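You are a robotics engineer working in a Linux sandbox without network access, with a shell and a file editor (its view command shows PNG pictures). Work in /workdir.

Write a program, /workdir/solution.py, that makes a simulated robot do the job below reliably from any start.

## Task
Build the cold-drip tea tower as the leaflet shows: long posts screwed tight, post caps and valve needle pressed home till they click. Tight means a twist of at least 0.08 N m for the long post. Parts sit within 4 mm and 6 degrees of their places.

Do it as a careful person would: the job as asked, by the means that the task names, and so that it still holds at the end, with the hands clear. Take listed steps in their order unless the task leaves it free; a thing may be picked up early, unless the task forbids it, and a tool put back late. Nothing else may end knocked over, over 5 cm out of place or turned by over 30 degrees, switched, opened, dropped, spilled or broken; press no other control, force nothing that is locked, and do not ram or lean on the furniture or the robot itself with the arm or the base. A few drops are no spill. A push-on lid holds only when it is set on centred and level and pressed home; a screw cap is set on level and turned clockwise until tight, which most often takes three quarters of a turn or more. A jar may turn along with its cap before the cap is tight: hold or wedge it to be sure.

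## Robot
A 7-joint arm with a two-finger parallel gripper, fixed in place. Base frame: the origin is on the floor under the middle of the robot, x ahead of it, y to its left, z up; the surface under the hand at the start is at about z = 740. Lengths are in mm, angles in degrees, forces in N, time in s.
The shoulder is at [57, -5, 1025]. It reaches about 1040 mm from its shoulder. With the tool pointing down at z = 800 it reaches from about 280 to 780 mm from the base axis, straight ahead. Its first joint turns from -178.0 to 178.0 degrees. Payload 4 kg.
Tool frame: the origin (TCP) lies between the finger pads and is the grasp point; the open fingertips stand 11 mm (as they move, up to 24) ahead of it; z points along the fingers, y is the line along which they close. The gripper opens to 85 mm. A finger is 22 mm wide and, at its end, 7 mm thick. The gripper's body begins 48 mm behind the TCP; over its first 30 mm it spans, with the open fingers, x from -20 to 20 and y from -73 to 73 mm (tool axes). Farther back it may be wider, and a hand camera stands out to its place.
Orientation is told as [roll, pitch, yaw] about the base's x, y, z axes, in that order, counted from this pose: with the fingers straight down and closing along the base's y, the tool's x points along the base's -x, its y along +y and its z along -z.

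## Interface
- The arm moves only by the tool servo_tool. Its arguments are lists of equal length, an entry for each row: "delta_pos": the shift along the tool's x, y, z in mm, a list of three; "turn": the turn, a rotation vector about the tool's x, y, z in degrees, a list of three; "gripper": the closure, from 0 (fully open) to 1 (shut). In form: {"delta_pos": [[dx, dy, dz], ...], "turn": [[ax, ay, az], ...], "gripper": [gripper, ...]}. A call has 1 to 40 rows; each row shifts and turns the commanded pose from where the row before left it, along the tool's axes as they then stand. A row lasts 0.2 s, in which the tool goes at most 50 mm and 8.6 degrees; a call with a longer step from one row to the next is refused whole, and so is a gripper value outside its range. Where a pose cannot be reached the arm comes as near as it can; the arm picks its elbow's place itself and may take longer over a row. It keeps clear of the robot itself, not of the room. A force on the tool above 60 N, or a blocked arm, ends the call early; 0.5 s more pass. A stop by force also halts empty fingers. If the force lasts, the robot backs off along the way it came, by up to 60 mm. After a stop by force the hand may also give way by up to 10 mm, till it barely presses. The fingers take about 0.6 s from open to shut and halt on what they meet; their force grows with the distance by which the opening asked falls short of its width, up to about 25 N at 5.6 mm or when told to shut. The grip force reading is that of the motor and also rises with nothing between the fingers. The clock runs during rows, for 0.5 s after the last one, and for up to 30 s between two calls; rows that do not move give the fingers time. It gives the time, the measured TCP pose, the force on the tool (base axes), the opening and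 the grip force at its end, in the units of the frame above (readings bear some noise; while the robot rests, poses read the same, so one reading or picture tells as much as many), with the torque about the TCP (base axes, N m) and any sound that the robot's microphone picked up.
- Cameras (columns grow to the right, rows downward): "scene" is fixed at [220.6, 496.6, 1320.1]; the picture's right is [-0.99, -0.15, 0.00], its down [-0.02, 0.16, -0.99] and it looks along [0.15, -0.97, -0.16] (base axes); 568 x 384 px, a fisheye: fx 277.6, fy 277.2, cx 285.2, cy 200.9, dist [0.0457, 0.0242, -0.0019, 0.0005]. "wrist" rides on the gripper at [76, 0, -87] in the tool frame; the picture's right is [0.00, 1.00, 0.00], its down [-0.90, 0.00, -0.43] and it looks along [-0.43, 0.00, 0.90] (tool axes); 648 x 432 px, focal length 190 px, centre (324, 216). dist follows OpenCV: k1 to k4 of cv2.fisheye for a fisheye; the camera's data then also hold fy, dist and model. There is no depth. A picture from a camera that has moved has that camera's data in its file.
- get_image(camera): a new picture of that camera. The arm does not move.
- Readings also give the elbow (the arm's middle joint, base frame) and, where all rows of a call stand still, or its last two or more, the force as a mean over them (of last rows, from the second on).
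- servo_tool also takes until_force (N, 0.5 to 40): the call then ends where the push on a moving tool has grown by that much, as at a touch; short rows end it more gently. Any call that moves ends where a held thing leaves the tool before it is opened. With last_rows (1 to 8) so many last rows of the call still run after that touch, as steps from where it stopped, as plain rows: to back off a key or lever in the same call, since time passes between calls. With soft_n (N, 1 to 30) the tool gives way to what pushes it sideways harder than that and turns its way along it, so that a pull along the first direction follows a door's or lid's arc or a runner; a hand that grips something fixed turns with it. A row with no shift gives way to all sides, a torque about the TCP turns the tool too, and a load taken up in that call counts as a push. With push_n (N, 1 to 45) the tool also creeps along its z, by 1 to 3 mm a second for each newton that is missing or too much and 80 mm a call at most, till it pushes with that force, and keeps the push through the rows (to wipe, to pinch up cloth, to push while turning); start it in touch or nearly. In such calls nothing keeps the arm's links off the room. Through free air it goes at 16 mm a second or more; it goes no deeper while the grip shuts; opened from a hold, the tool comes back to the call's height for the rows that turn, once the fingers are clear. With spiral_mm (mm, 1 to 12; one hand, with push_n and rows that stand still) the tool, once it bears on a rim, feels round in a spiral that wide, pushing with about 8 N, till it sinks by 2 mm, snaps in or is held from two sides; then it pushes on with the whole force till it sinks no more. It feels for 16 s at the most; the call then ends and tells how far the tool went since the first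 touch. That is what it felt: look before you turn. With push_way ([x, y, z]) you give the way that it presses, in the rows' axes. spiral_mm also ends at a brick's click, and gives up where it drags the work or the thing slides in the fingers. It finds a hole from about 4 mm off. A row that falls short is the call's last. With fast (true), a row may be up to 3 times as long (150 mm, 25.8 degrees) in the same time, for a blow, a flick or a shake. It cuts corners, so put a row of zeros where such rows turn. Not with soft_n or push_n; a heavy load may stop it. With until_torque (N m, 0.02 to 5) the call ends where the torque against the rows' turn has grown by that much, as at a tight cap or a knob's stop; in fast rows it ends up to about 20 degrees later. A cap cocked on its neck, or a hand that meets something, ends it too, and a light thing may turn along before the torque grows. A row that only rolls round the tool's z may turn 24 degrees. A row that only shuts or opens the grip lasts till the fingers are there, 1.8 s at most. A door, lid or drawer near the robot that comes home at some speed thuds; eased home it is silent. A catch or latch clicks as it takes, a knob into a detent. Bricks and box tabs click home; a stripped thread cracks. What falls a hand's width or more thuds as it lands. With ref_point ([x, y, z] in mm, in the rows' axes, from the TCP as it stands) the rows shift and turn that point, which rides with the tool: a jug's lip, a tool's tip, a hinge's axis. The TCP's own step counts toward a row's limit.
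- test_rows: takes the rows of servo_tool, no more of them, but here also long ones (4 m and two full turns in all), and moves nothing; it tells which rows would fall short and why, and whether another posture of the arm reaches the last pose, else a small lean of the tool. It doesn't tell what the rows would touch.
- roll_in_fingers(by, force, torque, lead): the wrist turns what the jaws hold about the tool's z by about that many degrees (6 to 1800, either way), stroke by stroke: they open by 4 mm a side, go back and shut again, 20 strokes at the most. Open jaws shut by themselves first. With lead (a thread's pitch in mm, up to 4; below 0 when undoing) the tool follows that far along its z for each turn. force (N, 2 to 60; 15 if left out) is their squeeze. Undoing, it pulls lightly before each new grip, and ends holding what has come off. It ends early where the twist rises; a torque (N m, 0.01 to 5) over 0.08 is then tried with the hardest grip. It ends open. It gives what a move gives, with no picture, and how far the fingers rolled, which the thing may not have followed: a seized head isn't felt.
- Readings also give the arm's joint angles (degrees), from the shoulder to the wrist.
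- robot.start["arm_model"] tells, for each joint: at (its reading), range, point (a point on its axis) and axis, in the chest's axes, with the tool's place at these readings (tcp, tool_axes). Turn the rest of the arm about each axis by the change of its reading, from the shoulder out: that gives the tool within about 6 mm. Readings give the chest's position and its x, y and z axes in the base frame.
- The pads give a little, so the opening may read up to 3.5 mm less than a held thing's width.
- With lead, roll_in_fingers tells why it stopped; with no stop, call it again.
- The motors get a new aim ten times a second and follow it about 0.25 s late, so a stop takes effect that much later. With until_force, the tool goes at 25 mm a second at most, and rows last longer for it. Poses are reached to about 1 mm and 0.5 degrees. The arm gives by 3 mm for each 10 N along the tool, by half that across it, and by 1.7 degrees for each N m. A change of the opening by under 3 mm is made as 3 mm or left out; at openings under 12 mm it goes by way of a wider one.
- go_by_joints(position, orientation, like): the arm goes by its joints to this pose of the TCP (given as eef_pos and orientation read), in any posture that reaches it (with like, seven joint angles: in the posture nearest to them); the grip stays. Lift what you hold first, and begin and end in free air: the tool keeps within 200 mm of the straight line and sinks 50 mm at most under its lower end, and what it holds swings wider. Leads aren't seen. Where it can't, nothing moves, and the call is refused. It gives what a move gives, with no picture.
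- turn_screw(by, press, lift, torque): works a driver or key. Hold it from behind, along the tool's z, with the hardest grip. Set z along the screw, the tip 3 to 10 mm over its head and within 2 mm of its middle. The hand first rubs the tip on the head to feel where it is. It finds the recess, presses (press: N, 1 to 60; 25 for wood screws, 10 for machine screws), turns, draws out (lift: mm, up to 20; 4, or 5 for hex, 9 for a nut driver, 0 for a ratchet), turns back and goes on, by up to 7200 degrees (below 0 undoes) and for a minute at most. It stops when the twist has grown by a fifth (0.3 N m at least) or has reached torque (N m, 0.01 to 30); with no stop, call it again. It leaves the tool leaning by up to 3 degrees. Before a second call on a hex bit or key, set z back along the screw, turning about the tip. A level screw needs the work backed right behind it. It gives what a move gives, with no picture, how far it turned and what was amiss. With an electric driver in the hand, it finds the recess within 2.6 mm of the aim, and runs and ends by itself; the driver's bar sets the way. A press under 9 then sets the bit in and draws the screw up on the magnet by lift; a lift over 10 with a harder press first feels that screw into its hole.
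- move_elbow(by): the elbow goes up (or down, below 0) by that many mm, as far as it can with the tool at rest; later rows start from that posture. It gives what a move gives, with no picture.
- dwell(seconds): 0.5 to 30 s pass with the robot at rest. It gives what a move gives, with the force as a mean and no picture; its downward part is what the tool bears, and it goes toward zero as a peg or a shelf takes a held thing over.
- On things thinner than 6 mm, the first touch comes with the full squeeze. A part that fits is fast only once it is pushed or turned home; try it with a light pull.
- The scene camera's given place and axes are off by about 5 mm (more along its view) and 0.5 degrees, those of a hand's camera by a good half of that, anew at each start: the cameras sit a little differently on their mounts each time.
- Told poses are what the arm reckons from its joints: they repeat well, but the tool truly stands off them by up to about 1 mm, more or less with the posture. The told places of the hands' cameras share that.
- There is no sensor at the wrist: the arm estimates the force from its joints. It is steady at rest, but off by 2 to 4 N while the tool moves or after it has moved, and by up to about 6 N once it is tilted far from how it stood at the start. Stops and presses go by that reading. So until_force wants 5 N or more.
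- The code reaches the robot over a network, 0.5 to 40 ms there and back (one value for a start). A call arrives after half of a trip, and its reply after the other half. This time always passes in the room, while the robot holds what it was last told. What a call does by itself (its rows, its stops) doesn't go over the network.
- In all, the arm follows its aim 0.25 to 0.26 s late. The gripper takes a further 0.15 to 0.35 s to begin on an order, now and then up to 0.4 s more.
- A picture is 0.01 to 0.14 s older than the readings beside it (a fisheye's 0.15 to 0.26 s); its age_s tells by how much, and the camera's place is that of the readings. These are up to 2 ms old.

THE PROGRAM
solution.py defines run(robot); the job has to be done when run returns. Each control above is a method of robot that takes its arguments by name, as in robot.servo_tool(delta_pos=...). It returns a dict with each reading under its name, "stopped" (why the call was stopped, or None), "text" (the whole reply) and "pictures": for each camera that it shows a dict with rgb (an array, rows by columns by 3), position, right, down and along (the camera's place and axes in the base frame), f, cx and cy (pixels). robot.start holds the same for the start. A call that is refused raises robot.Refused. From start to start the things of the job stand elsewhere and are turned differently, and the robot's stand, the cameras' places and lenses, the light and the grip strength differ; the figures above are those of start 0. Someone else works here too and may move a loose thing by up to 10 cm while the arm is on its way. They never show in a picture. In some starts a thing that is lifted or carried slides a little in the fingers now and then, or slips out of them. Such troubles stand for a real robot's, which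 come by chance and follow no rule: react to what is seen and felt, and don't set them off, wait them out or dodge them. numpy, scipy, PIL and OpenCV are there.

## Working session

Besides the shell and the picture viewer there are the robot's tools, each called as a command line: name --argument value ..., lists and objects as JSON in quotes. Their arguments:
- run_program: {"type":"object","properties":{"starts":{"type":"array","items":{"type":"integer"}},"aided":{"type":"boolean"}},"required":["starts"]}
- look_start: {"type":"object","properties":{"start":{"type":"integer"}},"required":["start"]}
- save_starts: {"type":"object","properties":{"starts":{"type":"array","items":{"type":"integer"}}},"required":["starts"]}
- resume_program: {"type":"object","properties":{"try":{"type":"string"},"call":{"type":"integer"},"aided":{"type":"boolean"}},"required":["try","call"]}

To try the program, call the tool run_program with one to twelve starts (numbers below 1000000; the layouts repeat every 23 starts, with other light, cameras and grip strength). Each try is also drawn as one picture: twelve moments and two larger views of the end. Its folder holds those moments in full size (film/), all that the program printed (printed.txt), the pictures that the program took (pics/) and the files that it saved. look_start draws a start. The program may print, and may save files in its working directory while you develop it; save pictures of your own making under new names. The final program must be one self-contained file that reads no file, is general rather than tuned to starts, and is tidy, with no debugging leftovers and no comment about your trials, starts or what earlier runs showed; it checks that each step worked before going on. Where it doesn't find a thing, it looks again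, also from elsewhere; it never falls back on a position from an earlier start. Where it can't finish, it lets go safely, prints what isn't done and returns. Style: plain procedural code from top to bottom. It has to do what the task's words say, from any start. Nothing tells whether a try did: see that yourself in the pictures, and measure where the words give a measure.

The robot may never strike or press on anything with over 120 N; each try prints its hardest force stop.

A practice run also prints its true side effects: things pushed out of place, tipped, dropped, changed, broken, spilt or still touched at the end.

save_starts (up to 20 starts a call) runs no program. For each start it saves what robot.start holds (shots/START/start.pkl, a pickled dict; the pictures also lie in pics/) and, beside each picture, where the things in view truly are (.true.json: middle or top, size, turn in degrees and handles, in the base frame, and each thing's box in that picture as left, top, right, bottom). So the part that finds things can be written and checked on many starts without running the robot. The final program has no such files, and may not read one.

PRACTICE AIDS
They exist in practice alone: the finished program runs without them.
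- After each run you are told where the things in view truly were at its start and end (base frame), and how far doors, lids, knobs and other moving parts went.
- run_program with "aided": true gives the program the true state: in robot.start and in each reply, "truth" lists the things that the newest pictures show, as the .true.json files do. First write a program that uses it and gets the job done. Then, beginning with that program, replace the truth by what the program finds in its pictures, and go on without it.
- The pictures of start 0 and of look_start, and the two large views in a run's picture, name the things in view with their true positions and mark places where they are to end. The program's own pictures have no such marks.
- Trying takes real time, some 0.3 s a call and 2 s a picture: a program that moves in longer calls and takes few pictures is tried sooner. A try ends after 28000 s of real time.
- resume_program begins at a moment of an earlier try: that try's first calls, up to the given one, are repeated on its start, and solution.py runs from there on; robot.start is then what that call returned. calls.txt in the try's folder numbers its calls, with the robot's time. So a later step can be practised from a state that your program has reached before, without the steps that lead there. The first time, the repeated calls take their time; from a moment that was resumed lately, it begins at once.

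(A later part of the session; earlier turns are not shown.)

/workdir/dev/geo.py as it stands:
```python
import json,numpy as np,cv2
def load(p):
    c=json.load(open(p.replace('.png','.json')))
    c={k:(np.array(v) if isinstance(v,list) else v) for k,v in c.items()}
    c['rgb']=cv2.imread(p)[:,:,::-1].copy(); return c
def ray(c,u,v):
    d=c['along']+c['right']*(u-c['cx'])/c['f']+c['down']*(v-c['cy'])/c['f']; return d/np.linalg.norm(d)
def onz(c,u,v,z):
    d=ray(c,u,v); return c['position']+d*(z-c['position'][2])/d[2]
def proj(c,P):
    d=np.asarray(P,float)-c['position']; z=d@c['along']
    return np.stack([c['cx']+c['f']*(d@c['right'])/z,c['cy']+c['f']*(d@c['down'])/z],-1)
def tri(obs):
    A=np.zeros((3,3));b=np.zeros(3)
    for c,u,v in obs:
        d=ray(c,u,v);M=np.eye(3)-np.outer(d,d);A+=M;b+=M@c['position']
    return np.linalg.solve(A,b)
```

```bash
cd /workdir && cat src/f_plan.py && sed -n 1,150p src/g_work.py
```

```text
# ---------------------------------------------------------------- choosing a grip

# How high over its foot the fingertips take a part, and how wide it is there.
GRIPS = {'long post': (99.5, 16), 'short post': (36, 16), 'needle': (95, 8), 'cap': (3, 19), 'carafe': (64, 48),
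         'leaf glass': (56.5, 59.4), 'water glass': (62, 59.4), 'funnel': (3, 54), 'spreader': (8.8, 57),
         'lid': (7.5, 60), 'filter': (59.5, 8), 'ice grid': (52, 15), 'ring': (2.5, 54)}
RING_WALL = 50.7
MOST_LEAN = 73.0


def hold_of(name, tilt, lowest=None, bite=np.inf):
    """The part's pose in the tool's frame when the fingers take it at a tilt to its axis.

    The fingertips come down to the lowest height over its foot and go past its axis by no more than the bite.
    """
    slant = min(abs(tilt), 180 - abs(tilt))
    sine, cosine = np.sin(np.radians(slant)), np.cos(np.radians(slant))
    past = min(min(0.25 * slant, 7) * cosine + 5 * (slant >= 70), bite - 11 * cosine)
    tips = [np.sign(tilt) * past, 0, (GRIPS[name][0] if lowest is None else lowest) + 11 * sine]
    return np.linalg.inv(pose_of(tips, DOWN @ turn_by([0, tilt, 0])) @ pose_of(-finger_reach(GRIPS[name][1]) * UP))


@cache
def holds_of(name, fallen):
    """The ways to hold a part, each with its tilt and with a cost that tells how poor a grip it is.

    A ring is taken by its wall between two holes. A fallen part may be taken anywhere along its width.
    """
    if name == 'ring':
        return [(hold_of(name, tilt) @ standing(0, 0, 0, side) @ standing(0, RING_WALL, 0, aside), 0, 0.5 * abs(tilt) + 0.1 * abs(aside))
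                for tilt in (0, 12, -12) for aside in (0, 30, -30) for side in (0, 180)]
    if not fallen:
        return [(hold_of(name, side * tilt), tilt, 0) for tilt in (0, 10, 20, 32, 45, 56) for side in (1, -1)[:1 + (tilt > 0)]]
    width, reach = GRIPS[name][1], finger_reach(GRIPS[name][1])
    band = np.concatenate([np.arange(piece.z0, piece.z1, 0.5) for piece in SHAPES[name] if abs(piece.r0 + piece.r1 - width) < 0.8])
    holds = []
    for tilt in (0, 15, 30, 45, 56, 66, 78, 90, 104, 114, 124, 135, 150, 165, 180):
        top = height_of(name) - 2 - 22 * np.sin(np.radians(tilt))
        for lowest in (GRIPS[name][0], *np.arange(top, band[0] - 10, -max(6, len(band) / 10))):
            for bite, side in itertools.product({np.inf, width / 2 - 1.5 if width < 20 else np.inf}, (1, -1)):
                hold = hold_of(name, side * tilt, lowest, bite)
                x, _, z = carried(hold, np.outer(band, UP)).T
                touched = band[(abs(x) < 11) & (z < reach) & (z > reach - 38)]
                if len(touched) >= 9 and (tilt <= 90 or lowest != GRIPS[name][0]):
                    lever = abs(touched.mean() - shape_points(name)[:, 2].mean())
                    holds.append((hold, tilt, max(0, 10 - len(touched) / 2) + 0.08 * lever))
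    return holds


def rough_holds(pose):
    """A cap is about as high as wide, so it can be shifted in any grip round its middle."""
    middle = middle_of('cap', pose)
    tools = [pose_of(middle, facing(middle, turn, tilt)) @ pose_of([aside, 0, 7 - 0.15 * abs(tilt) - finger_reach(19)])
             for turn in range(-135, 136, 15) for tilt, aside in ((0, 0), (0, 4), (0, -4), (15, 0), (-15, 0), (30, 0), (-30, 0))]
    holds = [np.linalg.inv(tool) @ pose for tool in tools]
    return [(hold, 180 - lean_of(hold), 6) for hold in holds]


def best_stance(name, pose, hold, opening, rise, things, ample=20.0, margin=0.5):
    """The turn about the part's axis at which the hand has most room and reach, all the way up by the rise.

    Gives a merit, which is about 20 with ample room and minus infinity where no turn will do, and the turn.
    """
    spins = np.arange(0, 360, 120 if name == 'ring' else 5)
    tools = np.array([pose @ standing(0, 0, 0, spin) @ np.linalg.inv(hold) for spin in spins])
    turns = abs(arm_for(tools).joints[:, 6])
    leans = np.array([180 - lean_of(tool) for tool in tools])
    merit = np.where((turns <= 150 - 0.2 * leans) & (leans < MOST_LEAN) & (abs(tools[:, 2, 1]) < 0.3), 20.0, -np.inf)
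    points, closed = hand_points(opening), hand_points(GRIPS[name][1])
    itself = SimpleNamespace(name=name, pose=pose)
    bearers = [thing for thing in things if distance_to(thing, carried(pose, shape_points(name))).min() < 1.5]
    others = [thing for thing in things if not any(thing is bearer for bearer in bearers)]
    for lift in np.linspace(0, rise, 5):
        left = np.flatnonzero(merit > -np.inf)
        if not len(left):
            return -np.inf, 0
        lifted = pose_of([0, 0, lift]) @ tools[left]
        spare, free = arm_for(lifted).spare, room(lifted, points, others, ample)
        fits = (spare > 0) & (free > margin + 2) & (room(lifted, points, bearers + [itself], 1.0) > margin)
        if lift == 0:
            fits &= room(lifted, closed, bearers, 1.0) > margin
        merit[left] = np.where(fits, np.minimum(merit[left], np.minimum(20 * free / ample, 11 + 0.4 * spare)), -np.inf)
    merit -= 0.025 * turns + 60 * abs(tools[:, 2, 1])
    return merit.max(), spins[merit.argmax()]


def top_of(name, pose):
    return carried(pose, shape_points(name))[:, 2].max()


def rise_over(name, pose, hold):
    """How far the hand must go up from its grip for the fingertips to stand well over the part and its neighbours."""
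    tips = carried(pose, np.linalg.inv(hold)[:3, 3])[2] - 26
    return max(top_of(name, pose) + 15, safe_height()) - tips


def plan_take(name, pose, hold, things):
    best = SimpleNamespace(merit=-np.inf)
    for play, cost, enough in ((18, 0, 99), (9, 4, 12), (4.5, 9, -99)):
        if best.merit < enough:
            opening, rise = min(85, GRIPS[name][1] + play), rise_over(name, pose, hold)
            merit, spin = best_stance(name, pose, hold, opening, rise, things)
            if merit - cost > best.merit:
                best = SimpleNamespace(merit=merit - cost, hold=hold, spin=spin, opening=opening, rise=rise)
    return best


def plan_leave(name, pose, hold, over, things, margin=0.5):
    return best_stance(name, pose, hold, GRIPS[name][1] + 8, max(over, rise_over(name, pose, hold)), things, 8.0, margin)


def plan_carry(name, pose, seat, over, things, takes=None):
    """The best grip that suits both the part's place and its seat, or None; takes keeps what is known of the place."""
    best, takes = SimpleNamespace(merit=-np.inf), {} if takes is None else takes
    holds = holds_of(name, lean_of(pose) > 15) + (rough_holds(pose) if name == 'cap' and abs(lean_of(seat) - lean_of(pose)) < 12 < lean_of(pose) else [])
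    leans = [max(abs(tilt - lean_of(pose)), abs(tilt - lean_of(seat))) for _, tilt, _ in holds]
    for cost, k in sorted((0.45 * lean + holds[k][2], k) for k, lean in enumerate(leans) if lean < MOST_LEAN):
        if best.merit > 16 - cost:
            break
        if k not in takes:
            takes[k] = plan_take(name, pose, holds[k][0], things)
        if takes[k].merit - cost > best.merit:
            free = min(takes[k].merit, plan_leave(name, seat, holds[k][0], over, things)[0])
            if free - cost > best.merit:
                best = SimpleNamespace(**{**vars(takes[k]), 'room': free, 'merit': free - cost})
    return best if best.merit > -np.inf else None


# ---------------------------------------------------------------- taking a part

def grip_on(part, way):
    return part.pose @ standing(0, 0, 0, way.spin) @ np.linalg.inv(way.hold)


def take_hold(part, way):
    """Comes down over the part, looking twice, and shuts the fingers on it."""
    def give_up(reason):
        set_opening(way.opening)
        move(shifted(grip_on(part, way), [0, 0, way.rise]), 10.0)
        forget(part)
        raise Trouble(reason)

    travel(shifted(grip_on(part, way), [0, 0, way.rise]), way.opening)
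    view = look()
    before = part.pose  # dev
    pose, alike = settle([view], part.name, part.pose, 4, covers_of(part))
    gone = gone_from(view, part.pose[:3, 3]) + [part] * int(alike < 0.3)
    if gone:
        note('gone', [thing.name for thing in gone], alike)
        for thing in gone:
            forget(thing)
        raise Trouble(f'the {gone[0].name} is not where it was')
    part.pose = pose
    note('  hover', (pose - before)[:3, 3], alike)
    move(shifted(grip_on(part, way), [0, 0, way.rise - 8]))
    if not follow(line_to(grip_on(part, way), 5.0), settle=1, until_force=9):
        if (state.tool - grip_on(part, way))[2, 3] > 2.5:
            give_up('the fingers met something')
        move_by([0, 0, 0.8])
        part.pose = pose = shifted(pose, [0, 0, (state.tool - grip_on(part, way))[2, 3]])
    on_side = 10 < lean_of(pose) < 170
    spread = [1.5, 1.5, 0, 0, 0, 1.5 if on_side or part.name == 'ring' else 0]
    pose, share = fit([look()], part.name, pose, spread, pose_of(state.tool[:3, 3]) if on_side else None, covers_of(part))
    note('  close', (pose - part.pose)[:3, 3], share, 'off', step_between(state.tool, grip_on(part, way), state.tool))
    if share < 0.22:
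        give_up(f'the {part.name} is not where it was')
    part.pose = pose
    if abs(state.tool - grip_on(part, way))[:3, 3].max() > 0.7:
        move_by((grip_on(part, way) - state.tool)[:3, 3])
    set_opening(0)
    note('  width', state.opening)
    if not -4 < state.opening - GRIPS[part.name][1] < (6 if part.name == 'cap' else 2):
        give_up('the fingers missed the ' + part.name)
    found = np.linalg.inv(state.tool) @ part.pose @ standing(0, 0, 0, way.spin)
    pads = pose_of([0, 0, finger_reach(state.opening)])
    step = step_between(way.hold, found, pads) * [1, 0, 1, 0, 1, 0]  # the pads centre the part and set it straight
    state.held, state.in_hand = part, nudged(way.hold, step, pads)
    note('  in hand', step)


def measure_in_hand(view, jammed=False):
    """Finds how the held part sits between the pads; it may have slid down or swung there, or been pushed up in a jam."""
    name, expected = state.held.name, held_pose()
    pads = state.tool @ pose_of([0, 0, finger_reach(state.opening) - 4])
    ring = name == 'ring'
    down = -state.tool[2, :3] * [1, 0, 1]

    def doubt(steps):
        slide = steps[..., :3] @ down / max(down @ down, 0.1)
        swing = np.minimum(abs(steps[..., 4]) * (0.008 if jammed or lean_of(state.held.pose) > 15 else 0.03), 0.12 + 0.004 * abs(slide))
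        return 0.012 * np.linalg.norm(steps[..., :3] - slide[..., None] * down, axis=-1) + 0.001 * abs(slide) + swing

    starts = []
    for slide in np.arange(-6 if jammed else 0, min(31, height_of(name) - GRIPS[name][0] * (lean_of(state.held.pose) < 15)), 6):
        steps = grid_steps({0: span(2, 1), 2: span(3, 0.5) + slide, 4: span(15, 0.75)})
        steps[:, :3] = steps[:, :1] * [1, 0, 0] + steps[:, 2:3] * down
        middle = nudged(np.eye(4), np.r_[slide * down, 0, 0, 0], pads)
        moves = moves_in(pads, steps)
        scores = outline_scores([view], name, middle @ expected, moves @ np.linalg.inv(middle)) - doubt(steps)
        starts.append((scores.max(), moves[scores.argmax()] @ expected))
    fits = [fit([view], name, expected, [0.4, 0.3 + ring, 0.4, 0.3 if ring else 0.15, 0.3, 0.7 if ring else 0], pads, windows=(2, 1.5, 1, 1))]
    fits += [fit([view], name, expected, [0.8, 0.4 + ring, 10, 0.7 if ring else 0.2, 2, 4 if ring else 0], pads, windows=(1.5, 1, 1), first=start)
             for _, start in sorted(starts, key=lambda pair: -pair[0])[:2]]
    merits = [share - doubt(step_between(expected, pose, pads)) - 0.05 * (k > 0) for k, (pose, share) in enumerate(fits)]
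    pose, share = fits[int(np.argmax(merits))]
    k = 1 + int(np.argmax(merits[1:]))  # dev
    note('  held', step_between(expected, fits[0][0], pads), fits[0][1], 'free', step_between(expected, fits[k][0], pads), fits[k][1])
    if np.argmax(merits): note('    SLID')  # dev
    state.in_hand = np.linalg.inv(state.tool) @ pose
    return share


# ---------------------------------------------------------------- setting a part in its seat

# The aims that are tried in turn, as shifts along and across the fingers and as turns.
ASIDES = [(0, 0, 0), (0, 0, 0), (1.2, 0, 0), (-1.2, 0, 0), (0, 1, 0), (0, -1, 0), (0, 0, 1), (0, 0, -1)]


def tower():
    return [thing for thing in state.things if thing.built]


def shift_tower(step, frame):
    for part in tower():
        part.pose = nudged(part.pose, step, frame)


def measure_tower(view, parts, height, spread=1.5, windows=(3, 2, 1.5, 1, 1)):
    """Corrects the tower's place and turn, as they appear at the height, by some of its parts. Tells whether they showed."""
    frame = pose_of([*state.base.pose[:2, 3], height])
    step, share = fit_together([view], [(part.name, part.pose) for part in parts], np.array([spread, spread, 0.8, 0.2, 0.2, 0.5]),
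                               frame, covers_near(frame[:3, 3]), windows)
    note('  tower', step, share)
    if share > 0.4:
        shift_tower(step * [1, 1, 0, 0, 0, 1], frame)
    return share > 0.4


def find_tower():
    """Looks for the base anew; what is built on it has gone along with it, and the posts tell its turn."""
    base = state.base
    for pictures in (lambda: look_round(base.pose[:3, 3]), sweep):
        views = pictures()
        for found in find_parts(views, {'base': 1}, area_round(base.pose[:3, 3], 260), least=0.3):
            note('tower found', P6(found.pose), P6(base.pose))
            shift_tower(np.r_[(found.pose - base.pose)[:2, 3], 0, 0, 0, 0], np.eye(4))
            marks = [('base marks', base.pose)] + [(part.name, part.pose) for part in tower() if part.name in ('long post', 'short post')]
            frame = pose_of(base.pose[:3, 3])
            shift_tower(max(grid_steps({5: span(60, 1.5)}), key=lambda step: sum(
                outline_scores(views, name, nudged(pose, step, frame), np.eye(4)[None])[0] for name, pose in marks)), frame)
            note('tower turned', P6(base.pose))
            return
    raise Trouble('the base is not in sight')


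def planned_seat(step):
    x, y = (0, 0) if step.place is None else POST_PLACES[step.place]
    base = state.base.pose
    return standing(*carried(base, [x, y, step.height]), yaw_of(base))


def bearer_of(step):
    return min((part for part in tower() if part.name == step.bearer), key=lambda part: np.linalg.norm((part.pose - planned_seat(step))[:3, 3]))


def seat_of(step):
    """Where the step's part is to end; a glass that bears it has some play."""
    seat, bearer = planned_seat(step), bearer_of(step)
    if bearer.name in GLASSES:
        seat[:2, 3] = bearer.pose[:2, 3]
    return seat


def measure_seat(view, step):
    """Measures the tower by the parts near the seat, then a ring's posts or a bearing glass alone. Tells whether it showed."""
    rim = seat_of(step)[:3, 3] + step.depth * UP
```

```bash
cd /workdir && sed -n 151,320p src/g_work.py && cat src/h_run.py
```

```text
    parts = sorted(tower(), key=lambda part: distance_to(part, rim[None])[0])
    if not measure_tower(view, parts[:6] + [part for part in parts[6:] if part.name in ('base', 'ring')], rim[2]):
        return False
    bearer = bearer_of(step)
    if step.name == 'ring':
        measure_tower(view, [part for part in parts if part.name == step.bearer], rim[2], 0.6, (1.5, 1, 1))
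    elif bearer.name in GLASSES:
        pose, share = fit([view], bearer.name, bearer.pose, [0.4, 0.4, 0, 0, 0, 0], covers=covers_of(bearer), windows=(1.5, 1, 1))
        note('  bearer', (pose - bearer.pose)[:2, 3], share)
        if share > 0.35:
            bearer.pose = pose
    return True


def sight_seat(step, part, hold):
    """Measures a seat that the held part will hide: with the empty hand, from the very pose in which it will come back."""
    for _ in range(3):
        _, spin = plan_leave(step.name, seat_of(step), hold, step.over, obstacles_but(part))
        travel(seat_of(step) @ standing(0, 0, step.over, spin) @ np.linalg.inv(hold))
        if measure_seat(look(), step):
            return
        find_tower()
    raise Trouble('the tower cannot be measured')


def tool_for(seat, above=0.0):
    return shifted(seat, [0, 0, above]) @ np.linalg.inv(state.in_hand)


def turn_at(seat, over):
    """The held part's turn about its axis that leaves the hand most room at the seat."""
    merit, spin = plan_leave(state.held.name, seat, state.in_hand, over, obstacles_but(), margin=-1.5)
    if merit == -np.inf:
        raise Trouble(f'the hand has no room to set the {state.held.name} down')
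    return standing(0, 0, 0, spin)


def lower(seat, depth):
    """Lowers the held part under a force guard, slowly where it passes the rim at the depth over its seat.

    The aim is corrected on the way, by ever less, since each reading has its scatter. Tells how far short it stopped.
    """
    for above, step, gain in ((depth + 11, 4, 1), (depth + 7, 4, 0.5), (depth + 3, 4, 0.33), (depth - 4, 1, 0), (5, 2.5, 0), (-5, 1, 0)):
        foot = pose_of(held_pose()[:3, 3])
        way = step_between(held_pose(), shifted(seat, above * UP), foot) * [gain, gain, 1, gain, gain, gain]
        if way[2] < -1 and feel_to(nudged(state.tool, way, foot), 6, step):
            break
        if gain == 0.33: note('    at', above, step_between(tool_for(seat, above), state.tool, pose_of(held_pose()[:3, 3])))  # dev
    short = held_pose()[2, 3] - seat[2, 3]
    note('    short', short, (held_pose() - seat)[:2, 3], state.reply['wrist_force'], state.reply['torque'])
    return short


def line_up(step, turn, jammed):
    """Looks and moves till the held part hangs upright over its seat. Gives its turn about its axis."""
    for _ in range(5):
        view, before = look(), state.in_hand
        if measure_in_hand(view, jammed) < 0.2:
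            raise Trouble(f'the {step.name} does not sit well in the fingers')
        found = step.hidden or measure_seat(view, step)
        if not found:
            find_tower()
        if not found or abs(step_between(before, state.in_hand, before)).max() > 2:
            turn = turn_at(seat_of(step), step.over)
        goal = tool_for(seat_of(step) @ turn, step.over)
        off = abs(step_between(state.tool, goal, state.tool))
        if off[3:].max() > 20 or off[:3].max() > 25:
            travel(goal)
        elif off[3:].max() > 0.55 or off[:3].max() > 4:
            move(goal)
        if found and off[3:].max() < 1.5 and off[:3].max() < 4:
            return turn
    raise Trouble(f'the {step.name} cannot be lined up')


def set_in(step):
    """Brings the held part over its seat and lowers it in; where it meets the rim, it looks again and aims anew."""
    turn = turn_at(seat_of(step), step.over)
    travel(tool_for(seat_of(step) @ turn, step.over))
    for attempt, (x, y, yaw) in enumerate(ASIDES[:8 if step.name == 'ring' else 6]):
        turn = line_up(step, turn, attempt > 0)
        aim = shifted(seat_of(step) @ turn @ standing(0, 0, 0, yaw), turn_by([0, 0, yaw_of(state.tool)]) @ [x, y, 0])
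        if -4 < lower(aim, step.depth) < step.left + 2:
            return
        move_by([0, 0, 4], 2.0)
        move_by([0, 0, seat_of(step)[2, 3] + step.over - held_pose()[2, 3]], 10.0)
    raise Trouble(f'the {step.name} does not go into its seat')


def release():
    part = let_go_of()
    set_opening(max(GRIPS[part.name][1] + 8, state.opening + 6))
    return part


def draw_back(part):
    rise = rise_over(part.name, part.pose, np.linalg.inv(state.tool) @ part.pose)
    move_by([0, 0, 10], 5.0)
    move_by([0, 0, rise - 10])


def set_down(spot):
    """Puts the held part on the table or into the hole that it came from."""
    depth = 3 + (RACK_TOP - RACK_FLOOR) * (state.held.name in RACKED and lean_of(spot) < 15)
    spot = spot @ turn_at(spot, depth + 16)
    travel(tool_for(spot, depth + 16))
    measure_in_hand(look(), True)
    for x, y, _ in ASIDES[1:6] if depth > 3 else ASIDES[:1]:
        move(tool_for(spot, depth + 16), 5.0)
        short = lower(shifted(spot, [x, y, 0]), depth)
        if short < 12:
            break
    part = release()
    draw_back(part)
    part.pose = shifted(spot, (part.pose - spot)[:3, 3] * [1, 1, 0])
    if abs(short) > 3.5 or part.name == 'cap' or min(abs(lean_of(spot) - tilt) for tilt in (0, *RESTS[part.name])) > 1:
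        forget(part)


def screw_tight():
    for _ in range(4):
        reply = take(state.robot.roll_in_fingers(by=1500, force=30, torque=0.15, lead=1.0))
        note('  roll', reply['eef_pos'], reply['stopped'], reply['text'].split('\n')[-4:])
        state.closure = 1 - state.opening / 85
        if reply['stopped'] and 'torque asked' in reply['stopped']:
            return
    raise Trouble('the post does not get tight')


def press(way, force):
    """Pushes down by the way or up to the force, then takes the load off again."""
    feel_to(shifted(state.tool, [0, 0, -way]), force, 0.7)
    note('  pressed', state.reply['eef_pos'], state.reply['wrist_force'], state.clicks)
    for _ in range(3):
        if state.reply['wrist_force'][2] > 7:
            move_by([0, 0, 0.2 * state.reply['wrist_force'][2]], 3.0)
    note('  eased', state.reply['eef_pos'], state.reply['wrist_force'], state.clicks)


def press_with_fingertips(part, force):
    top = carried(part.pose, [0, 0, height_of(part.name)])
    set_opening(0)
    goal = pose_of(top + (finger_reach(0) + 12) * UP, facing(top, arm_terms(state.tool)[3]))
    travel(goal)
    if feel_to(shifted(state.tool, [0, 0, -22])):
        press(20, force)
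    move_by([0, 0, 25], 8.0)


def check_seated(part, step):
    """Looks whether the part sits in its seat, in doubt from all sides; if so, it counts as built."""
    left = part.pose = standing(*part.pose[:2, 3], seat_of(step)[2, 3], yaw_of(part.pose))
    spread = [0.6, 0.6, 0, 0, 0, float(part.name == 'ring')]
    for least in (0.45, 0.35):
        views = [look()] if least > 0.4 else look_round(middle_of(part.name, left))
        for view in views:
            measure_seat(view, step)
        pose, share = fit(views, part.name, left, spread, covers=covers_of(part), windows=(1.5, 1, 1))
        note('  seated', (pose - left)[:2, 3], share, 'off seat', (pose - seat_of(step))[:2, 3])
        if share > least and np.linalg.norm((pose - seat_of(step))[:2, 3]) < 3.8:
            part.pose, part.built = seat_of(step) if part.name in SNUG else pose, True
            return
    forget(part)
    raise Trouble(f'the {part.name} does not sit in its seat')


# ---------------------------------------------------------------- the job

def step_of(name, bearer, height, depth, over=0, left=0, place=None):
    """A step of the leaflet. The part's foot ends at the height over the table and passes its seat's rim
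    at the depth over that; over is how high it comes in, and left what remains to be screwed or pressed."""
    return SimpleNamespace(name=name, bearer=bearer, height=height, depth=depth, over=over or depth + 16, left=left, place=place,
                           hidden=name in ('ring', 'spreader', 'lid', *SPOUTED))


STEPS = ([step_of('long post', 'base', 24, 11, left=3, place=k) for k in range(3)]
         + [step_of('carafe', 'base', 24, 5), step_of('funnel', 'carafe', 95, 7), step_of('ring', 'long post', 158, 28),
            step_of('leaf glass', 'ring', 118.3, 45, over=75), step_of('filter', 'leaf glass', 133, 57),
            step_of('spreader', 'leaf glass', 183.3, 7, over=38)]
         + [step_of('short post', 'long post', 173, 13, place=k) for k in range(3)]
         + [step_of('ring', 'short post', 239, 25)]
         + [step_of('cap', 'short post', 254, 10, left=5, place=k) for k in range(3)]
         + [step_of('water glass', 'ring', 216, 29, over=66), step_of('needle', 'water glass', 219, 11, over=103, left=5),
            step_of('ice grid', 'water glass', 258, 79), step_of('lid', 'water glass', 303, 22, over=45)])


def lift_off(part, way):
    note('  way', AX(part.pose), 'merit', way.merit, 'open', way.opening, 'tilt', lean_of(DOWN4 @ way.hold), 'terms', arm_terms(grip_on(part, way)))
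    take_hold(part, way)
    move_by([0, 0, 12], 6.0)
    move_by([0, 0, way.rise - 12])
    if part.name in RACKED:
        measure_in_hand(look())


def free_spots(part, tilt):
    """Poses for the part at a tilt on open stretches of the table within easy reach, the roomiest first."""
    near, far, right, _ = state.area
    places = plane(np.arange(near + 40, far, 20.0), np.arange(right + 90, 480, 20.0), TABLE + 10).reshape(-1, 3)
    radius = np.linalg.norm((places - SHOULDER)[:, :2], axis=1)
    handy = (radius > 300) & (radius < 690) & (np.linalg.norm((places - state.base.pose[:3, 3])[:, :2], axis=1) > 170)
    places, radius, spots = places[handy], radius[handy], []
    for turn in range(0, 360, 30) if tilt else [0]:
        headings = np.radians(bearing(places.T) + turn)
        along = np.linspace(-0.5, 0.5, 5)[:, None, None] * height_of(part.name) * np.sin(np.radians(tilt))
        axes = places + along * np.c_[np.cos(headings), np.sin(headings), 0 * headings]
        gaps = [distance_to(thing, axes + z * UP) for thing in obstacles_but(part, state.fixtures[0]) for z in (0, 130)]
        gap = np.min(gaps + [axes[..., 0] - near], (0, 1)) - radius_of(part.name)
        merit = np.where(gap > 14, np.minimum(gap, 90) - 0.08 * abs(radius - 480) - 0.1 * abs(turn - 180), -np.inf)
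        for _ in range(5 if tilt else 14):
            k = merit.argmax()
            if merit[k] > -np.inf:
                spots.append((merit[k], resting(part.name, *places[k, :2], tilt, np.degrees(headings[k]) if tilt else yaw_of(part.pose))))
                merit[np.linalg.norm(places - places[k], axis=1) < 55] = -np.inf
    return [spot for _, spot in sorted(spots, key=lambda pair: -pair[0])]


def halts_of(part):
    """The tilts at which a part may be put down on its way. A disc that is left steeply on its edge tips upright."""
    if part.name in DISCS:
        return 0, 72
    if part.name in RACKED + SPOUTED and lean_of(part.pose) > 45:
        return [tilt for tilt in RESTS[part.name] if 0 < tilt < 110]
    return [tilt for tilt in RESTS[part.name] if tilt < 110]


def leads_on(name, spot, step, later):
    """Tells whether a part that is left at the spot can go on to its seat, or at least be stood up."""
    upright = resting(name, *middle_of(name, spot)[:2], 0, 0)
    onward = plan_carry(name, upright if name in DISCS else spot, planned_seat(step), step.over, later)
    if not onward and lean_of(spot) > 45 and name in ('filter', 'ice grid', 'carafe', 'cap'):
        onward = plan_carry(name, spot, upright, 20, later)
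    return bool(onward and onward.room > 8)


def put_aside(part, tilts, suits=lambda spot: True):
    """Moves a part to an open spot that suits, at one of the tilts. Tells whether it did."""
    takes, options = {}, []
    for spot in (spot for tilt in tilts for spot in free_spots(part, tilt)):
        way = plan_carry(part.name, part.pose, spot, 20, obstacles_but(part), takes)
        if way and suits(spot):
            options.append((way, spot))
            if way.merit > 6 or len(options) > 4:
                break
    if options:
        way, spot = max(options, key=lambda option: option[0].merit)
        note('ASIDE', part.name, AX(part.pose), AX(spot), lean_of(spot))
        lift_off(part, way)
        set_down(spot)
    return bool(options)


def put_ready(part, step, later):
    """Moves a part to where it can go on to its seat when the later things stand. Tells whether it did."""
    return put_aside(part, halts_of(part), lambda spot: leads_on(part.name, spot, step, later))


def bring_into_open(part):
    return put_aside(part, [min(RESTS[part.name], key=lambda tilt: abs(tilt - lean_of(part.pose)))])


def make_room_round(part):
    """Moves away the nearest loose neighbour of a part. Tells whether it did."""
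    points = carried(part.pose, shape_points(part.name))
    loose = [thing for thing in state.things if not thing.built and thing is not part and distance_to(thing, points).min() < 70]
    return any(bring_into_open(thing) for thing in sorted(loose, key=lambda thing: distance_to(thing, points).min()))


def clear_the_way():
    """Moves aside the loose parts that could not be taken to their seats when their turn comes."""
    ahead = STEPS[state.done:]
    for k, step in enumerate(ahead):
        if step.place in (None, 2) and step.name not in RACKED:
            for part in [thing for thing in state.things if thing.name == step.name and not thing.built]:
                later = [thing for thing in obstacles_but(part) if thing.name not in KIT or thing.built or thing.name in [s.name for s in ahead[k:]]]
                later += [SimpleNamespace(name=s.name, pose=planned_seat(s)) for s in ahead[:k]]
                way = plan_carry(part.name, part.pose, planned_seat(step), step.over, later)
                if (not way or way.room < 5) and put_ready(part, step, later) and missing():
                    return


def fetch(step):
    """Picks up the handiest part for the step; one that lies awkwardly is first put down in a better way."""
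    parts, options = [part for part in state.things if part.name == step.name and not part.built], []
    for part in sorted(parts, key=lambda part: lean_of(part.pose)):
        way = plan_carry(part.name, part.pose, seat_of(step), step.over, obstacles_but(part))
        if way:
            options.append((part, way))
            if way.merit > 12:
                break
    if options:
        part, way = max(options, key=lambda option: option[1].merit)
        if step.hidden:
            sight_seat(step, part, way.hold)
        lift_off(part, way)
    elif not any(put_ready(part, step, obstacles_but(part)) or bring_into_open(part) or make_room_round(part) for part in parts):
        for part in parts:
            forget(part)
        raise Trouble(f'the {step.name} is out of reach')


def put_back():
    """Sets the held part down where it was taken, or else on a free spot."""
    part = state.held
    measure_in_hand(look(), True)
    spots = [spot for tilt in halts_of(part) for spot in free_spots(part, tilt)]
    near_tower = np.linalg.norm((part.pose - state.base.pose)[:2, 3]) < 90
    for spot in [part.pose] * (not near_tower) + spots:
        if plan_leave(part.name, spot, state.in_hand, 30, obstacles_but(), margin=-1.5)[0] > -np.inf:
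            return set_down(spot)
    raise Trouble(f'there is no place to put the {part.name} down')


def screw_in(step):
    """Screws the held post tight; for that it has to be held by its shaft and from straight above."""
    part = state.held
    if lean_of(state.tool) < 178 or state.opening < 12:
        draw_back(release())
        part.pose = shifted(seat_of(step), [0, 0, step.left])
        way = plan_take(part.name, part.pose, hold_of(part.name, 0), obstacles_but(part))
        if way.merit == -np.inf:
            raise Trouble('the hand has no room to turn the post')
        take_hold(part, way)
    state.held, part.pose = None, seat_of(step)
    screw_tight()
    draw_back(part)


def press_home(part, clicks):
    """Presses the held cap or needle till one more click is heard, if need be with the fingertips."""
    press(16, 32)
    draw_back(release())
    for force in (36, 40):
        if state.clicks == clicks:
            press_with_fingertips(part, force)
    if state.clicks == clicks:
        raise Trouble(f'the {part.name} did not click')


def do_step(step):
    if state.held:
        put_back()
    for _ in range(4):
        if missing():
            find_again(seat_of(step))
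        if not state.held:
            clear_the_way()
        if not state.held and not missing():
            fetch(step)
    part, clicks = state.held, state.clicks
    if not part:
        raise Trouble(f'the {step.name} cannot be taken')
    set_in(step)
    if step.name == 'long post':
        screw_in(step)
    elif step.left:
        press_home(part, clicks)
    else:
        draw_back(release())
    check_seated(part, step)


def build(robot):
    for step in STEPS[state.done:]:
        checkpoint()  # dev
        note('STEP', state.done, step.name)
        for attempts_left in range(7, -1, -1):
            try:
                do_step(step)
                break
            except (Trouble, robot.Refused) as trouble:
                print('Trouble:', trouble)
                if not attempts_left or str(trouble).startswith('not found'):
                    raise
        state.done += 1


def stand_clear(robot):
    """Sets down whatever is still held, if need be right below, and lifts the hand clear of the work."""
    def lower_and_release():
        feel_to(shifted(state.tool, [0, 0, TABLE - state.tool[2, 3]]), 6, 5.0)
        draw_back(release())

    def lift_hand():
        terms = arm_terms(state.tool)
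        move(tools_from(raised(terms, max(terms[2] + 30, 1000)))[0])

    for action in (put_back, lower_and_release, lift_hand):
        try:
            if state.held or action is lift_hand:
                action()
        except (Trouble, robot.Refused) as trouble:
            print('Trouble:', trouble)


def run(robot):
    begin(robot)
    try:
        if not restore():  # dev
            straighten_arm()
            survey()
        build(robot)
    except (Trouble, robot.Refused) as trouble:
        print('Stopped:', trouble)
        print('Not done:', ', '.join(step.name for step in STEPS[state.done:]))
    stand_clear(robot)
```

```bash
cd /workdir && cat dev/off.py dev/z_dev.py dev/build.py dev/L.py && ls runs | tail -n 12
```

```text
# offline helpers
import sys,glob,json,os,pickle
sys.path.insert(0,'/workdir/dev')
import geo
for f in sorted(glob.glob('/workdir/src/[a-y]_*.py')): exec(compile(open(f).read(),f,'exec'),globals())
note=lambda *a:print(*a)
heard=lambda r:0
np.set_printoptions(precision=2,suppress=True,linewidth=170)
state.mount=np.zeros(7);state.first_views=[]
MOUNT=pose_of([76.35,0,-86.0],np.array([[0,1,0],[-.9026,0,-.4305],[-.4305,0,.9026]]).T)
def V(path,opening=85):
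    c=geo.load(path);v=view_of(c,None,opening);v.tool=v.told@np.linalg.inv(MOUNT);v.path=path;return v
def pics(run): return sorted(glob.glob(f'/workdir/runs/{run}/pics/*wrist.png'))
def overlay(v,parts,sc=4,pad=12,covers=(),box=None):
    O=[outline(v,n,p,covers) for n,p in parts];Q=[project(v,o[0]) for o in O]
    A=np.concatenate(Q+[np.zeros((0,2))])
    if box is not None: lo,hi=np.array(box[:2]),np.array(box[2:])
    elif len(A): lo=np.maximum(A.min(0)-pad,0).astype(int);hi=np.minimum(A.max(0)+pad,[648,432]).astype(int)
    else: lo,hi=np.array([0,0]),np.array([648,432])
    im=v.image[lo[1]:hi[1],lo[0]:hi[0],::-1];im=np.clip(255*(im/np.percentile(im,99.5))**.8,0,255).astype(np.uint8)
    if sc>20: sc=sc/max(im.shape[:2])
    im=cv2.resize(im,None,fx=sc,fy=sc,interpolation=cv2.INTER_CUBIC)
    for (P,N,_),q in zip(O,Q):
        if not len(P): continue
        d,w=nearest_edges(v,P,N,1)
        for p,dd,ww in zip(q,d,w): cv2.circle(im,tuple(np.round(((p-lo+.5)*sc-.5)*16).astype(int)),14,(0,255,0) if ww>.3 and abs(dd)<.7 else (0,0,255),-1,cv2.LINE_AA,4)
    return im
def sheet(ims,out,cols=4):
    rows=[]
    for k in range(0,len(ims),cols):
        r=ims[k:k+cols];h=max(i.shape[0] for i in r);rows.append(np.hstack([np.pad(i,((0,h-i.shape[0]+3),(0,3),(0,0))) for i in r]))
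    w=max(r.shape[1] for r in rows);cv2.imwrite(out,np.vstack([np.pad(r,((0,0),(0,w-r.shape[1]),(0,0))) for r in rows]))
def P6(p): return np.r_[p[:3,3],turn_of(p[:3,:3])]
def AX(p): return np.r_[p[:3,3],np.degrees(p[:2,2])]
def dims(views,name,pose,covers=(),wins=(2,1.5,1,1),free=np.array([3,3,0,0,0,1])):
    """per-rim dz, dr; poses: one pose, or a list with one for each view"""
    shape=SHAPES[name];out={}
    poses=pose if isinstance(pose,list) else [fit(views,name,pose,free,covers=covers)[0]]*len(views)
    for v,pose in zip(views,poses):
        P,N,_=outline(v,name,pose,covers,spacing=1.0)
        if not len(P): continue
        L=carried(np.linalg.inv(pose),P);d,w=nearest_edges(v,P,N,wins[0]);J=pixel_rates(v,P,N,pose)
        for i in range(len(P)):
            key=None
            for s in shape:
                o=L[i,:2]-s.at;r=np.linalg.norm(o)
                for z,rr in ((s.z0,s.r0),(s.z1,s.r1),(s.z0,s.bore),(s.z1,s.bore)):
                    if rr and abs(r-rr)<1e-3 and abs(L[i,2]-z)<1e-3: key=('rim',z,rr);oo=o/r
                if key is None and s.r0 and s.z0<L[i,2]<s.z1 and abs(r-np.interp(L[i,2],[s.z0,s.z1],[s.r0,s.r1]))<1e-3: key=('limb',s.z0,s.r0);oo=o/r
            out.setdefault(key,[]).append([J[i,2],J[i,:2]@oo,d[i],w[i]])
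    print(name,P6(poses[0]))
    for k in sorted(out):
        a=np.array(out[k]);x=np.zeros(2)
        for it in range(8):
            W=a[:,3]/(1+((a[:,2]-a[:,:2]@x)/.35)**2);H=(a[:,:2].T*W)@a[:,:2]+np.eye(2)*.3
            x=np.linalg.solve(H,(a[:,:2].T*W)@a[:,2])
        print('  ',k,'n',len(a),'good %.2f'%W.mean(),'z %.2f r %.2f'%(k[1]+x[0],k[2]+x[1]),'sd',np.sqrt(np.diag(np.linalg.inv(H)))*.7)
    return poses[0]
NAMES={'tower base':'base','shelf ring':'ring','glass carafe':'carafe','carafe funnel':'funnel','short leaf glass':'leaf glass','tall water glass':'water glass','stemmed leaf filter':'filter','drip spreader':'spreader','ice grid':'ice grid','wooden lid':'lid','post cap':'cap','long post':'long post','short post':'short post','glass holder':'holder'}
def truth_of(run):
    t=pickle.load(open(f'/workdir/runs/{run}/truth.pkl','rb'))+json.load(open(f'/workdir/shots/{int(run.split("start")[1])%23}/pics/000_wrist.true.json'))['things']+json.load(open(f'/workdir/shots/{int(run.split("start")[1])%23}/pics/000_scene.true.json'))['things']
    out=[]
    for x in t:
        n=NAMES.get(x['name'])
        if n and not any(o.name==n and np.linalg.norm(o.c-x['centre'])<5 for o in out):
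            out.append(SimpleNamespace(name=n,c=np.array(x['centre']),tilt=x['tilt'],yaw=x['yaw'],pose=standing(*x['centre'][:2],x['foot_top_z'][0],x['yaw'])))
    return out
SURVEYS=[os.path.basename(r) for r in sorted(glob.glob('/workdir/runs/014_*')) if os.path.exists(r+'/truth.pkl')]
def CK(run,step):
    c,d=pickle.load(open(glob.glob(f'/workdir/runs/{run}*/ck_{step:02d}.pkl')[0],'rb'));vars(state).update(d);state.base=next(t for t in state.things if t.name=='base');return c
def PV(run,call,opening=85):
    f=[p for p in sorted(glob.glob(f'/workdir/runs/{run}*/pics/*wrist.png')) if int(os.path.basename(p).split('_')[0])>=call]
    return V(min(f,key=lambda p:int(os.path.basename(p).split('_')[0])),opening)
def TR(run,call,name=None):
    T=pickle.load(open(glob.glob(f'/workdir/runs/{run}*/truth.pkl')[0],'rb'));t=min(T,key=lambda a:abs(a[0]-call))[1]
    return [(x['name'],x['centre'],x['tilt'],x['yaw'],x['foot_top_z']) for x in t if name is None or name in x['name']]
def raw(v,box,sc=4):
    im=v.image[box[1]:box[3],box[0]:box[2],::-1];im=np.clip(255*(im/np.percentile(im,99.5))**.7,0,255).astype(np.uint8)
    return cv2.resize(im,None,fx=sc,fy=sc,interpolation=cv2.INTER_CUBIC)
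def PV(run,call,opening=85):
    d=glob.glob(f'/workdir/runs/{run}*')[0]
    calls=[int(l.split()[0]) for l in open(d+'/calls.txt') if 'get_image' in l]
    f=sorted(glob.glob(d+'/pics/*wrist.png'),key=lambda p:int(os.path.basename(p).split('_')[0]))
    n=min(len(f)-1,len(calls));f=f[-n:];calls=calls[-n:]
    return V(f[int(np.argmin(abs(np.array(calls)-call)))],opening)
import re
def calls(run,step):
    f=glob.glob(f'/workdir/runs/{run}*')[0];t=open(f+'/log.txt' if os.path.exists(f+'/log.txt') else f+'/printed.txt').read()
    t=t.split(f'STEP {step} ')[1].split('STEP')[0];out={}
    for c,k in re.findall(r'\[(\d+)\] +(\w+)',t): out.setdefault(k,[]).append(int(c))
    w=re.findall(r'way \[([^\]]*)\].*open ([\d.]+) tilt ([\d.]+)',t)[-1]
    return out,np.array(w[0].split(),float),float(w[1]),float(w[2])
def PV(run,call,opening=85):
    d=glob.glob(f'/workdir/runs/{run}*')[0]
    calls=[int(l.split()[0]) for l in open(d+'/calls.txt') if 'get_image' in l]
    f=sorted([p for p in glob.glob(d+'/pics/*.png') if not os.path.basename(p).startswith('000')],key=lambda p:int(os.path.basename(p).split('_')[0]))
    n=min(len(f),len(calls));f=f[-n:];calls=calls[-n:]
    return V(f[int(np.argmin(abs(np.array(calls)-call)))],opening)
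def DROPS(prefix='027'):
    out=[]
    for d in sorted(glob.glob(f'/workdir/runs/{prefix}*/drops.pkl')):
        run=d.split('/')[-2];L,mount,hue,area=pickle.load(open(d,'rb'))
        files=sorted(glob.glob(f'/workdir/runs/{run}/pics/*wrist.png'));P=np.array([json.load(open(f[:-4]+'.json'))['position'] for f in files])
        for x in L:
            x['files']=[files[np.linalg.norm(P-t[0][:3,3],axis=1).argmin()] for t in x['views']]
            x.update(run=run,mount=mount,hue=hue,area=area);out.append(SimpleNamespace(**x))
    return out
def USE(d):
    state.mount,state.table_hue,state.area,state.things,state.fixtures,state.held=d.mount,d.hue,d.area,list(d.things),[f for f in d.fixtures],None
    state.base=next(t for t in state.things if t.name=='base')
    return [V(f) for f in d.files]


import pickle, base64, zlib, time
np.set_printoptions(precision=2, suppress=True, linewidth=200)
DOWN4 = pose_of(rotation=DOWN)
CALLS = [0]
RESUME = None
def P6(p): return np.r_[p[:3,3],turn_of(p[:3,:3])]
def AX(p): return np.r_[p[:3,3],np.degrees(p[:2,2])]
def note(*a):
    with open('log.txt', 'a') as f: _print('[%d]' % CALLS[0], *[round(float(x), 2) if isinstance(x, (float, np.floating)) else x for x in a], file=f)
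_print = print
def print(*a):
    note('PRINT', *a); _print(*a)
def heard(reply):
    if reply is getattr(state, 'last_heard', None): return
    state.last_heard = reply
    for l in reply.get('text', '').split('\n'):
        if 'sound' in l or 'heard' in l or 'click' in l or 'thud' in l: note('    SOUND', l[:200])
    if reply.get('stopped') and 'as much as was asked' not in reply['stopped']: note('    STOP', reply['stopped'][:200])
class Counting:
    def __init__(s, r): s.r = r; s.start = r.start; s.Refused = r.Refused
    def __getattr__(s, n):
        f = getattr(s.r, n)
        def g(**k):
            CALLS[0] += 1
            forced = n == 'servo_tool' and sabotage(k)
            q = f(**k)
            if forced: q = dict(q, stopped='FORCED: the held thing left the tool')
            if n != 'get_image':
                with open('moves.txt', 'a') as m: _print(CALLS[0], n, len(k.get('turn', ())), q['time_s'], q['eef_pos'], q['orientation'], 'J', q['joint angles'], 'E', q['elbow'], 'F', q['wrist_force'], q['gripper_width'], q['stopped'],
                                                         [l for l in q['text'].split('\n') if 'short' in l or 'reach' in l], file=m)
            if 'truth' in q: TRUTH.append((CALLS[0], q['truth']))
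            return q
        return g
TRUTH = []
DROP_RATE, DROP_SALT, DROP_STEPS = 0.0, 0, None
SAB = dict(step=-1, wait=None, count=0)
def sabotage(k):
    if not state.held or state.closure < 1 or 'until_force' in k: SAB['count'] = 0; return False
    if SAB['step'] != state.done:
        rng = np.random.default_rng([int(state.base.pose[0, 3] // 7), state.done, DROP_SALT])
        armed = rng.random() < DROP_RATE and (DROP_STEPS is None or state.done in DROP_STEPS)
        SAB.update(step=state.done, wait=(2 if rng.random() < .92 else 3) if armed else None, rng=rng)
    SAB['count'] += 1
    n = len(k['gripper'])
    if SAB['wait'] is None or SAB['count'] < SAB['wait'] or n < 4: return False
    row = min(n - 2, SAB['rng'].integers(2, 6)) if SAB['wait'] == 2 else SAB['rng'].integers(1, max(2, n - 4))
    SAB['wait'] = None
    for key in ('delta_pos', 'turn'): k[key] = k[key][:row + 2] + [[0, 0, 0]] * 2
    k['gripper'] = [1.0 if i < row - 1 else max(0, 1 - (GRIPS[state.held.name][1] + 6) / 85) for i in range(len(k['turn']))]
    return True
RECORDS = []
def record(guess, views):
    RECORDS.append(dict(name=guess.name, at=pose_of(middle_of(guess.name, guess.pose)), guess=guess, views=[(v.told, v.told_f, v.centre, v.opening) for v in views], call=CALLS[0],
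                        things=pickle.loads(pickle.dumps(state.things)), fixtures=list(state.fixtures), truth=[]))
    pickle.dump((RECORDS, state.mount, state.table_hue, state.area), open('drops.pkl', 'wb'))
    note('  guess', guess.name, middle_of(guess.name, guess.pose).round(), round(lean_of(guess.pose)), guess.likeness)
def checkpoint():
    d = {k: v for k, v in vars(state).items() if k not in ('robot', 'reply', 'options', 'last_heard', 'tool', 'opening', 'first_views')}
    pickle.dump((CALLS[0], d), open('ck_%02d.pkl' % state.done, 'wb'))
def restore():
    if RESUME is None: return False
    CALLS[0], d = pickle.loads(zlib.decompress(base64.b64decode(RESUME)))
    vars(state).update(d)
    return True
_run = run
def run(robot):
    t = time.process_time()
    try: _run(Counting(robot))
    finally:
        if TRUTH: pickle.dump(TRUTH, open('truth.pkl', 'wb'))
        print('END done', state.done, 'cpu %.0f' % (time.process_time() - t), 'time', state.reply['time_s'])
# build.py [dev|final] [run step]
import sys,glob,pickle,zlib,base64,re
src=''.join(open(f).read() for f in sorted(glob.glob('/workdir/src/*.py')))
if sys.argv[1]=='dev':
    dev=open('/workdir/dev/z_dev.py').read()
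    if len(sys.argv)>2:
        b=open(glob.glob(f'/workdir/runs/{sys.argv[2]}*/ck_{int(sys.argv[3]):02d}.pkl')[0],'rb').read()
        dev=dev.replace('RESUME = None','RESUME = %r'%base64.b64encode(zlib.compress(b)).decode());print('resume at call',pickle.loads(b)[0])
    import os
    if os.environ.get('DROP'): dev=dev.replace('DROP_STEPS = 0.0, 0, None','DROP_STEPS = '+os.environ['DROP'])
    src+=dev
else:
    src=src.replace("    if not restore():  # dev\n            straighten_arm()\n            survey()","    straighten_arm()\n        survey()")
    src=''.join(l for l in src.splitlines(True) if not l.rstrip().endswith('# dev') and not l.lstrip().startswith('note('))
compile(src,'solution.py','exec')
open('/workdir/solution.py','w').write(src)
# L.py runprefix [pattern]: digest of the logs
import sys,glob,re
for f in sorted(glob.glob(f'/workdir/runs/{sys.argv[1]}*/log.txt')):
    print('==',f.split('/')[-2]);step=''
    for l in open(f):
        l=re.sub(r' +',' ',l.rstrip())
        if 'STEP' in l: step=l.split('STEP ')[1];n=0
        w=l.split()[1] if len(l.split())>1 else ''
        show=w in('PRINT','LOST','gone','found','ASIDE','SOUND','NOTE','guess') and 'snap' not in l and 'thud' not in l or w=='STOP' and 'twist' not in l and 'FORCED' not in l
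        if w=='held': held=l
        if w=='SLID': l=held+' SLID';show=True
        if w=='held' and float(l.split('free')[0].split()[-1])<.4 and float(l.split()[-1])<.5: show=True
        if w=='short' and float(l.split()[2])>(5 if re.search('post|cap|needle',step) else 1.8): show=True
        if w=='seated':
            v=[float(x) for x in re.findall(r'-?\d+\.\d*',l)]
            if v[2]<.45 or max(abs(v[3]),abs(v[4]))>2.2: show=True
        if w=='tower' and 'found' not in l and float(l.split()[-1])<.5: show=True
        if len(sys.argv)>2 and re.search(sys.argv[2],step+' '+l): show=True
        if show: print('  ',step,'|',l[:170])
033_start69
033_start71
033_start74
033_start87
034_start73
034_start74
034_start75
034_start76
035_start79
035_start81
035_start82
035_start84
```

```bash
cd /workdir && tail -n 45 runs/035_start81/log.txt | cut -c1-260; tail -n 8 runs/035_start81/moves.txt | cut -c1-300
```

```text
[258]   tower [ 0.6   0.38  0.16 -0.01  0.02 -0.19] 0.92
[258]   way [ 754.23 -161.48  740.      0.      0.  ] merit 15.44 open 77.4 tilt 10.0 terms [-13.09 711.87 817.45  -1.91  -0.33  -9.99]
[261]   hover [-0.74  0.1  -0.  ] 0.88
[264]   close [ 0.07 -0.02 -0.  ] 0.73 off [ 0.54  0.68  0.23 -0.13  0.13 -0.02]
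[266]   width 57.6
[266]   in hand [-0.5  -0.    0.79  0.   -0.2  -0.  ]
[270]   held [ 0.12  0.15  0.18 -0.   -0.07 -0.  ] 0.67 free [ 0.11  0.15  0.21 -0.01 -0.1  -0.  ] 0.67
[273]     at 48 [ 0.19  0.16 -0.25  0.26 -0.18 -0.3 ]
[276]     short -0.55 [1.  0.4] [-0.3, -2.4, 2.4] [0.42, 0.01, 0.2]
[280]   tower [-0.08  0.    0.17  0.04 -0.06 -0.06] 0.76
[280]   seated [-0.7  -0.11] 0.76 off seat [0.39 0.29]
[280] STEP 7 filter
[280]   way [ 672.98 -127.08  740.     -0.     -0.  ] merit 19.96 open 26 tilt 0.0 terms [-11.71 626.02 824.     1.71   0.    -0.  ]
[283]   hover [-0.39 -0.12  0.  ] 0.95
[286]   close [-0.12  0.08  0.  ] 0.94 off [ 0.66  0.03 -0.3  -0.15 -0.15  0.08]
[287]   width 8.1
[287]   in hand [-0.15 -0.    0.   -0.   -0.1   0.  ]
[289]     STOP FORCED: the held thing left the tool
[289] PRINT Trouble: the filter slipped out of the fingers
[306]   guess filter [ 618. -115.  765.] 83 0.73
[306] found again [('filter', array([ 618., -115.,  766.]), 82, 169, 0.75)]
[306] ASIDE filter [ 653.93 -121.86  760.68  -55.66   11.27] [ 748.89 -183.53  761.2   -54.03  -13.11] 104.0
[306]   way [ 653.93 -121.86  760.68  -55.66   11.27] merit 3.68 open 26 tilt 104.0 terms [-11.67 581.54 788.14   0.32   1.62  21.65]
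[309]   hover [ 0.2  -0.06  0.  ] 0.88
[312]   close [ 0.73 -0.49  0.  ] 0.52 off [ 0.9   0.02 -0.68  0.   -0.01 -0.32]
[314]   width 7.5
[314]   in hand [ 0.08  0.    0.65  0.   -0.04 -0.  ]
[316] PRINT Trouble: there is no clear way for the arm
[317]   held [ 0.02 -0.04 -0.19 -0.01  0.05 -0.  ] 0.64 free [ 0.17 -0.02 -0.56 -0.01 -0.02 -0.  ] 0.64
[317] PRINT Trouble: there is no clear way for the arm
[318]   held [ 0.05 -0.01 -0.1  -0.01 -0.   -0.  ] 0.66 free [ 0.15 -0.02 -0.37 -0.01 -0.1  -0.  ] 0.66
[318] PRINT Trouble: there is no clear way for the arm
[319]   held [ 0.02  0.01 -0.06 -0.   -0.02 -0.  ] 0.67 free [ 0.08  0.02 -0.21 -0.01 -0.09 -0.  ] 0.67
[319] PRINT Trouble: there is no clear way for the arm
[320]   held [ 0.01  0.02 -0.01 -0.01  0.01 -0.  ] 0.68 free [ 0.02  0.02 -0.04 -0.01  0.01 -0.  ] 0.68
[320] PRINT Trouble: there is no clear way for the arm
[321]   held [ 0.01 -0.02 -0.03 -0.   -0.03 -0.  ] 0.67 free [ 0.03 -0.   -0.06 -0.01 -0.02 -0.  ] 0.67
[321] PRINT Trouble: there is no clear way for the arm
[322]   held [ 0.01  0.02 -0.04 -0.   -0.02 -0.  ] 0.66 free [ 0.05  0.03 -0.15 -0.   -0.06 -0.  ] 0.66
[322] PRINT Trouble: there is no clear way for the arm
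[322] PRINT Stopped: there is no clear way for the arm
[322] PRINT Not done: filter, spreader, short post, short post, short post, ring, cap, cap, cap, water glass, needle, ice grid, lid
[323]   held [ 0.   -0.01  0.01 -0.01  0.   -0.  ] 0.66 free [ 0.02 -0.02 -0.06 -0.01 -0.04 -0.  ] 0.66
[323] PRINT Trouble: there is no clear way for the arm
[328] PRINT END done 7 cpu 127 time 825.9
314 servo_tool 1 807.8 [630.7, -117.7, 788.8] [-1.7, -21.6, 168.7] J [-14.8, 70.6, -8.8, 36.3, 6.2, 95.0, -2.0] E [442.0, -106.0, 1165.0] F [-1.6, -1.1, 0.5] 7.5 None []
315 servo_tool 4 809.1 [630.6, -117.8, 800.5] [-1.7, -21.6, 168.7] J [-14.8, 69.8, -8.7, 36.0, 6.1, 96.1, -2.0] E [440.2, -105.8, 1171.0] F [-0.2, -1.5, -1.9] 7.5 None []
316 servo_tool 6 810.8 [631.4, -117.8, 880.5] [-2.0, -21.9, 168.8] J [-14.4, 66.7, -8.6, 28.2, 5.5, 107.2, -1.5] E [432.9, -101.0, 1191.8] F [-0.6, -2.1, -0.9] 7.5 None []
324 servo_tool 29 819.9 [630.5, -118.9, 788.7] [-2.0, -21.8, 168.7] J [-15.3, 71.0, -10.0, 35.7, 7.1, 95.5, -2.2] E [441.9, -109.9, 1163.0] F [1.2, -2.0, 1.3] 7.5 stopped in row 21: the force on the tool changed by as much as was asked; the commanded pose now lies on the row's line, as far along as 
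325 servo_tool 1 821.0 [630.5, -118.9, 788.6] [-2.0, -21.8, 168.7] J [-15.3, 71.0, -10.0, 35.7, 7.1, 95.5, -2.2] E [441.9, -109.9, 1163.0] F [1.4, -1.9, 0.9] 16.4 None []
326 servo_tool 4 822.3 [631.0, -119.4, 798.7] [-2.0, -21.8, 168.7] J [-15.3, 70.5, -10.0, 35.1, 7.0, 96.7, -2.1] E [441.0, -110.0, 1167.0] F [0.3, -0.5, -0.9] 16.4 None []
327 servo_tool 5 823.8 [630.2, -119.5, 878.1] [-2.0, -21.8, 168.8] J [-14.8, 66.6, -9.8, 29.1, 6.5, 106.5, -1.8] E [431.1, -104.1, 1193.0] F [0.8, -0.4, -0.4] 16.4 None []
328 servo_tool 8 825.9 [576.8, -108.1, 999.5] [-2.0, -21.8, 168.8] J [-15.9, 51.9, -10.3, 38.5, 5.3, 111.8, -2.7] E [376.1, -96.0, 1285.1] F [0.8, -1.5, -1.1] 16.4 None []
```

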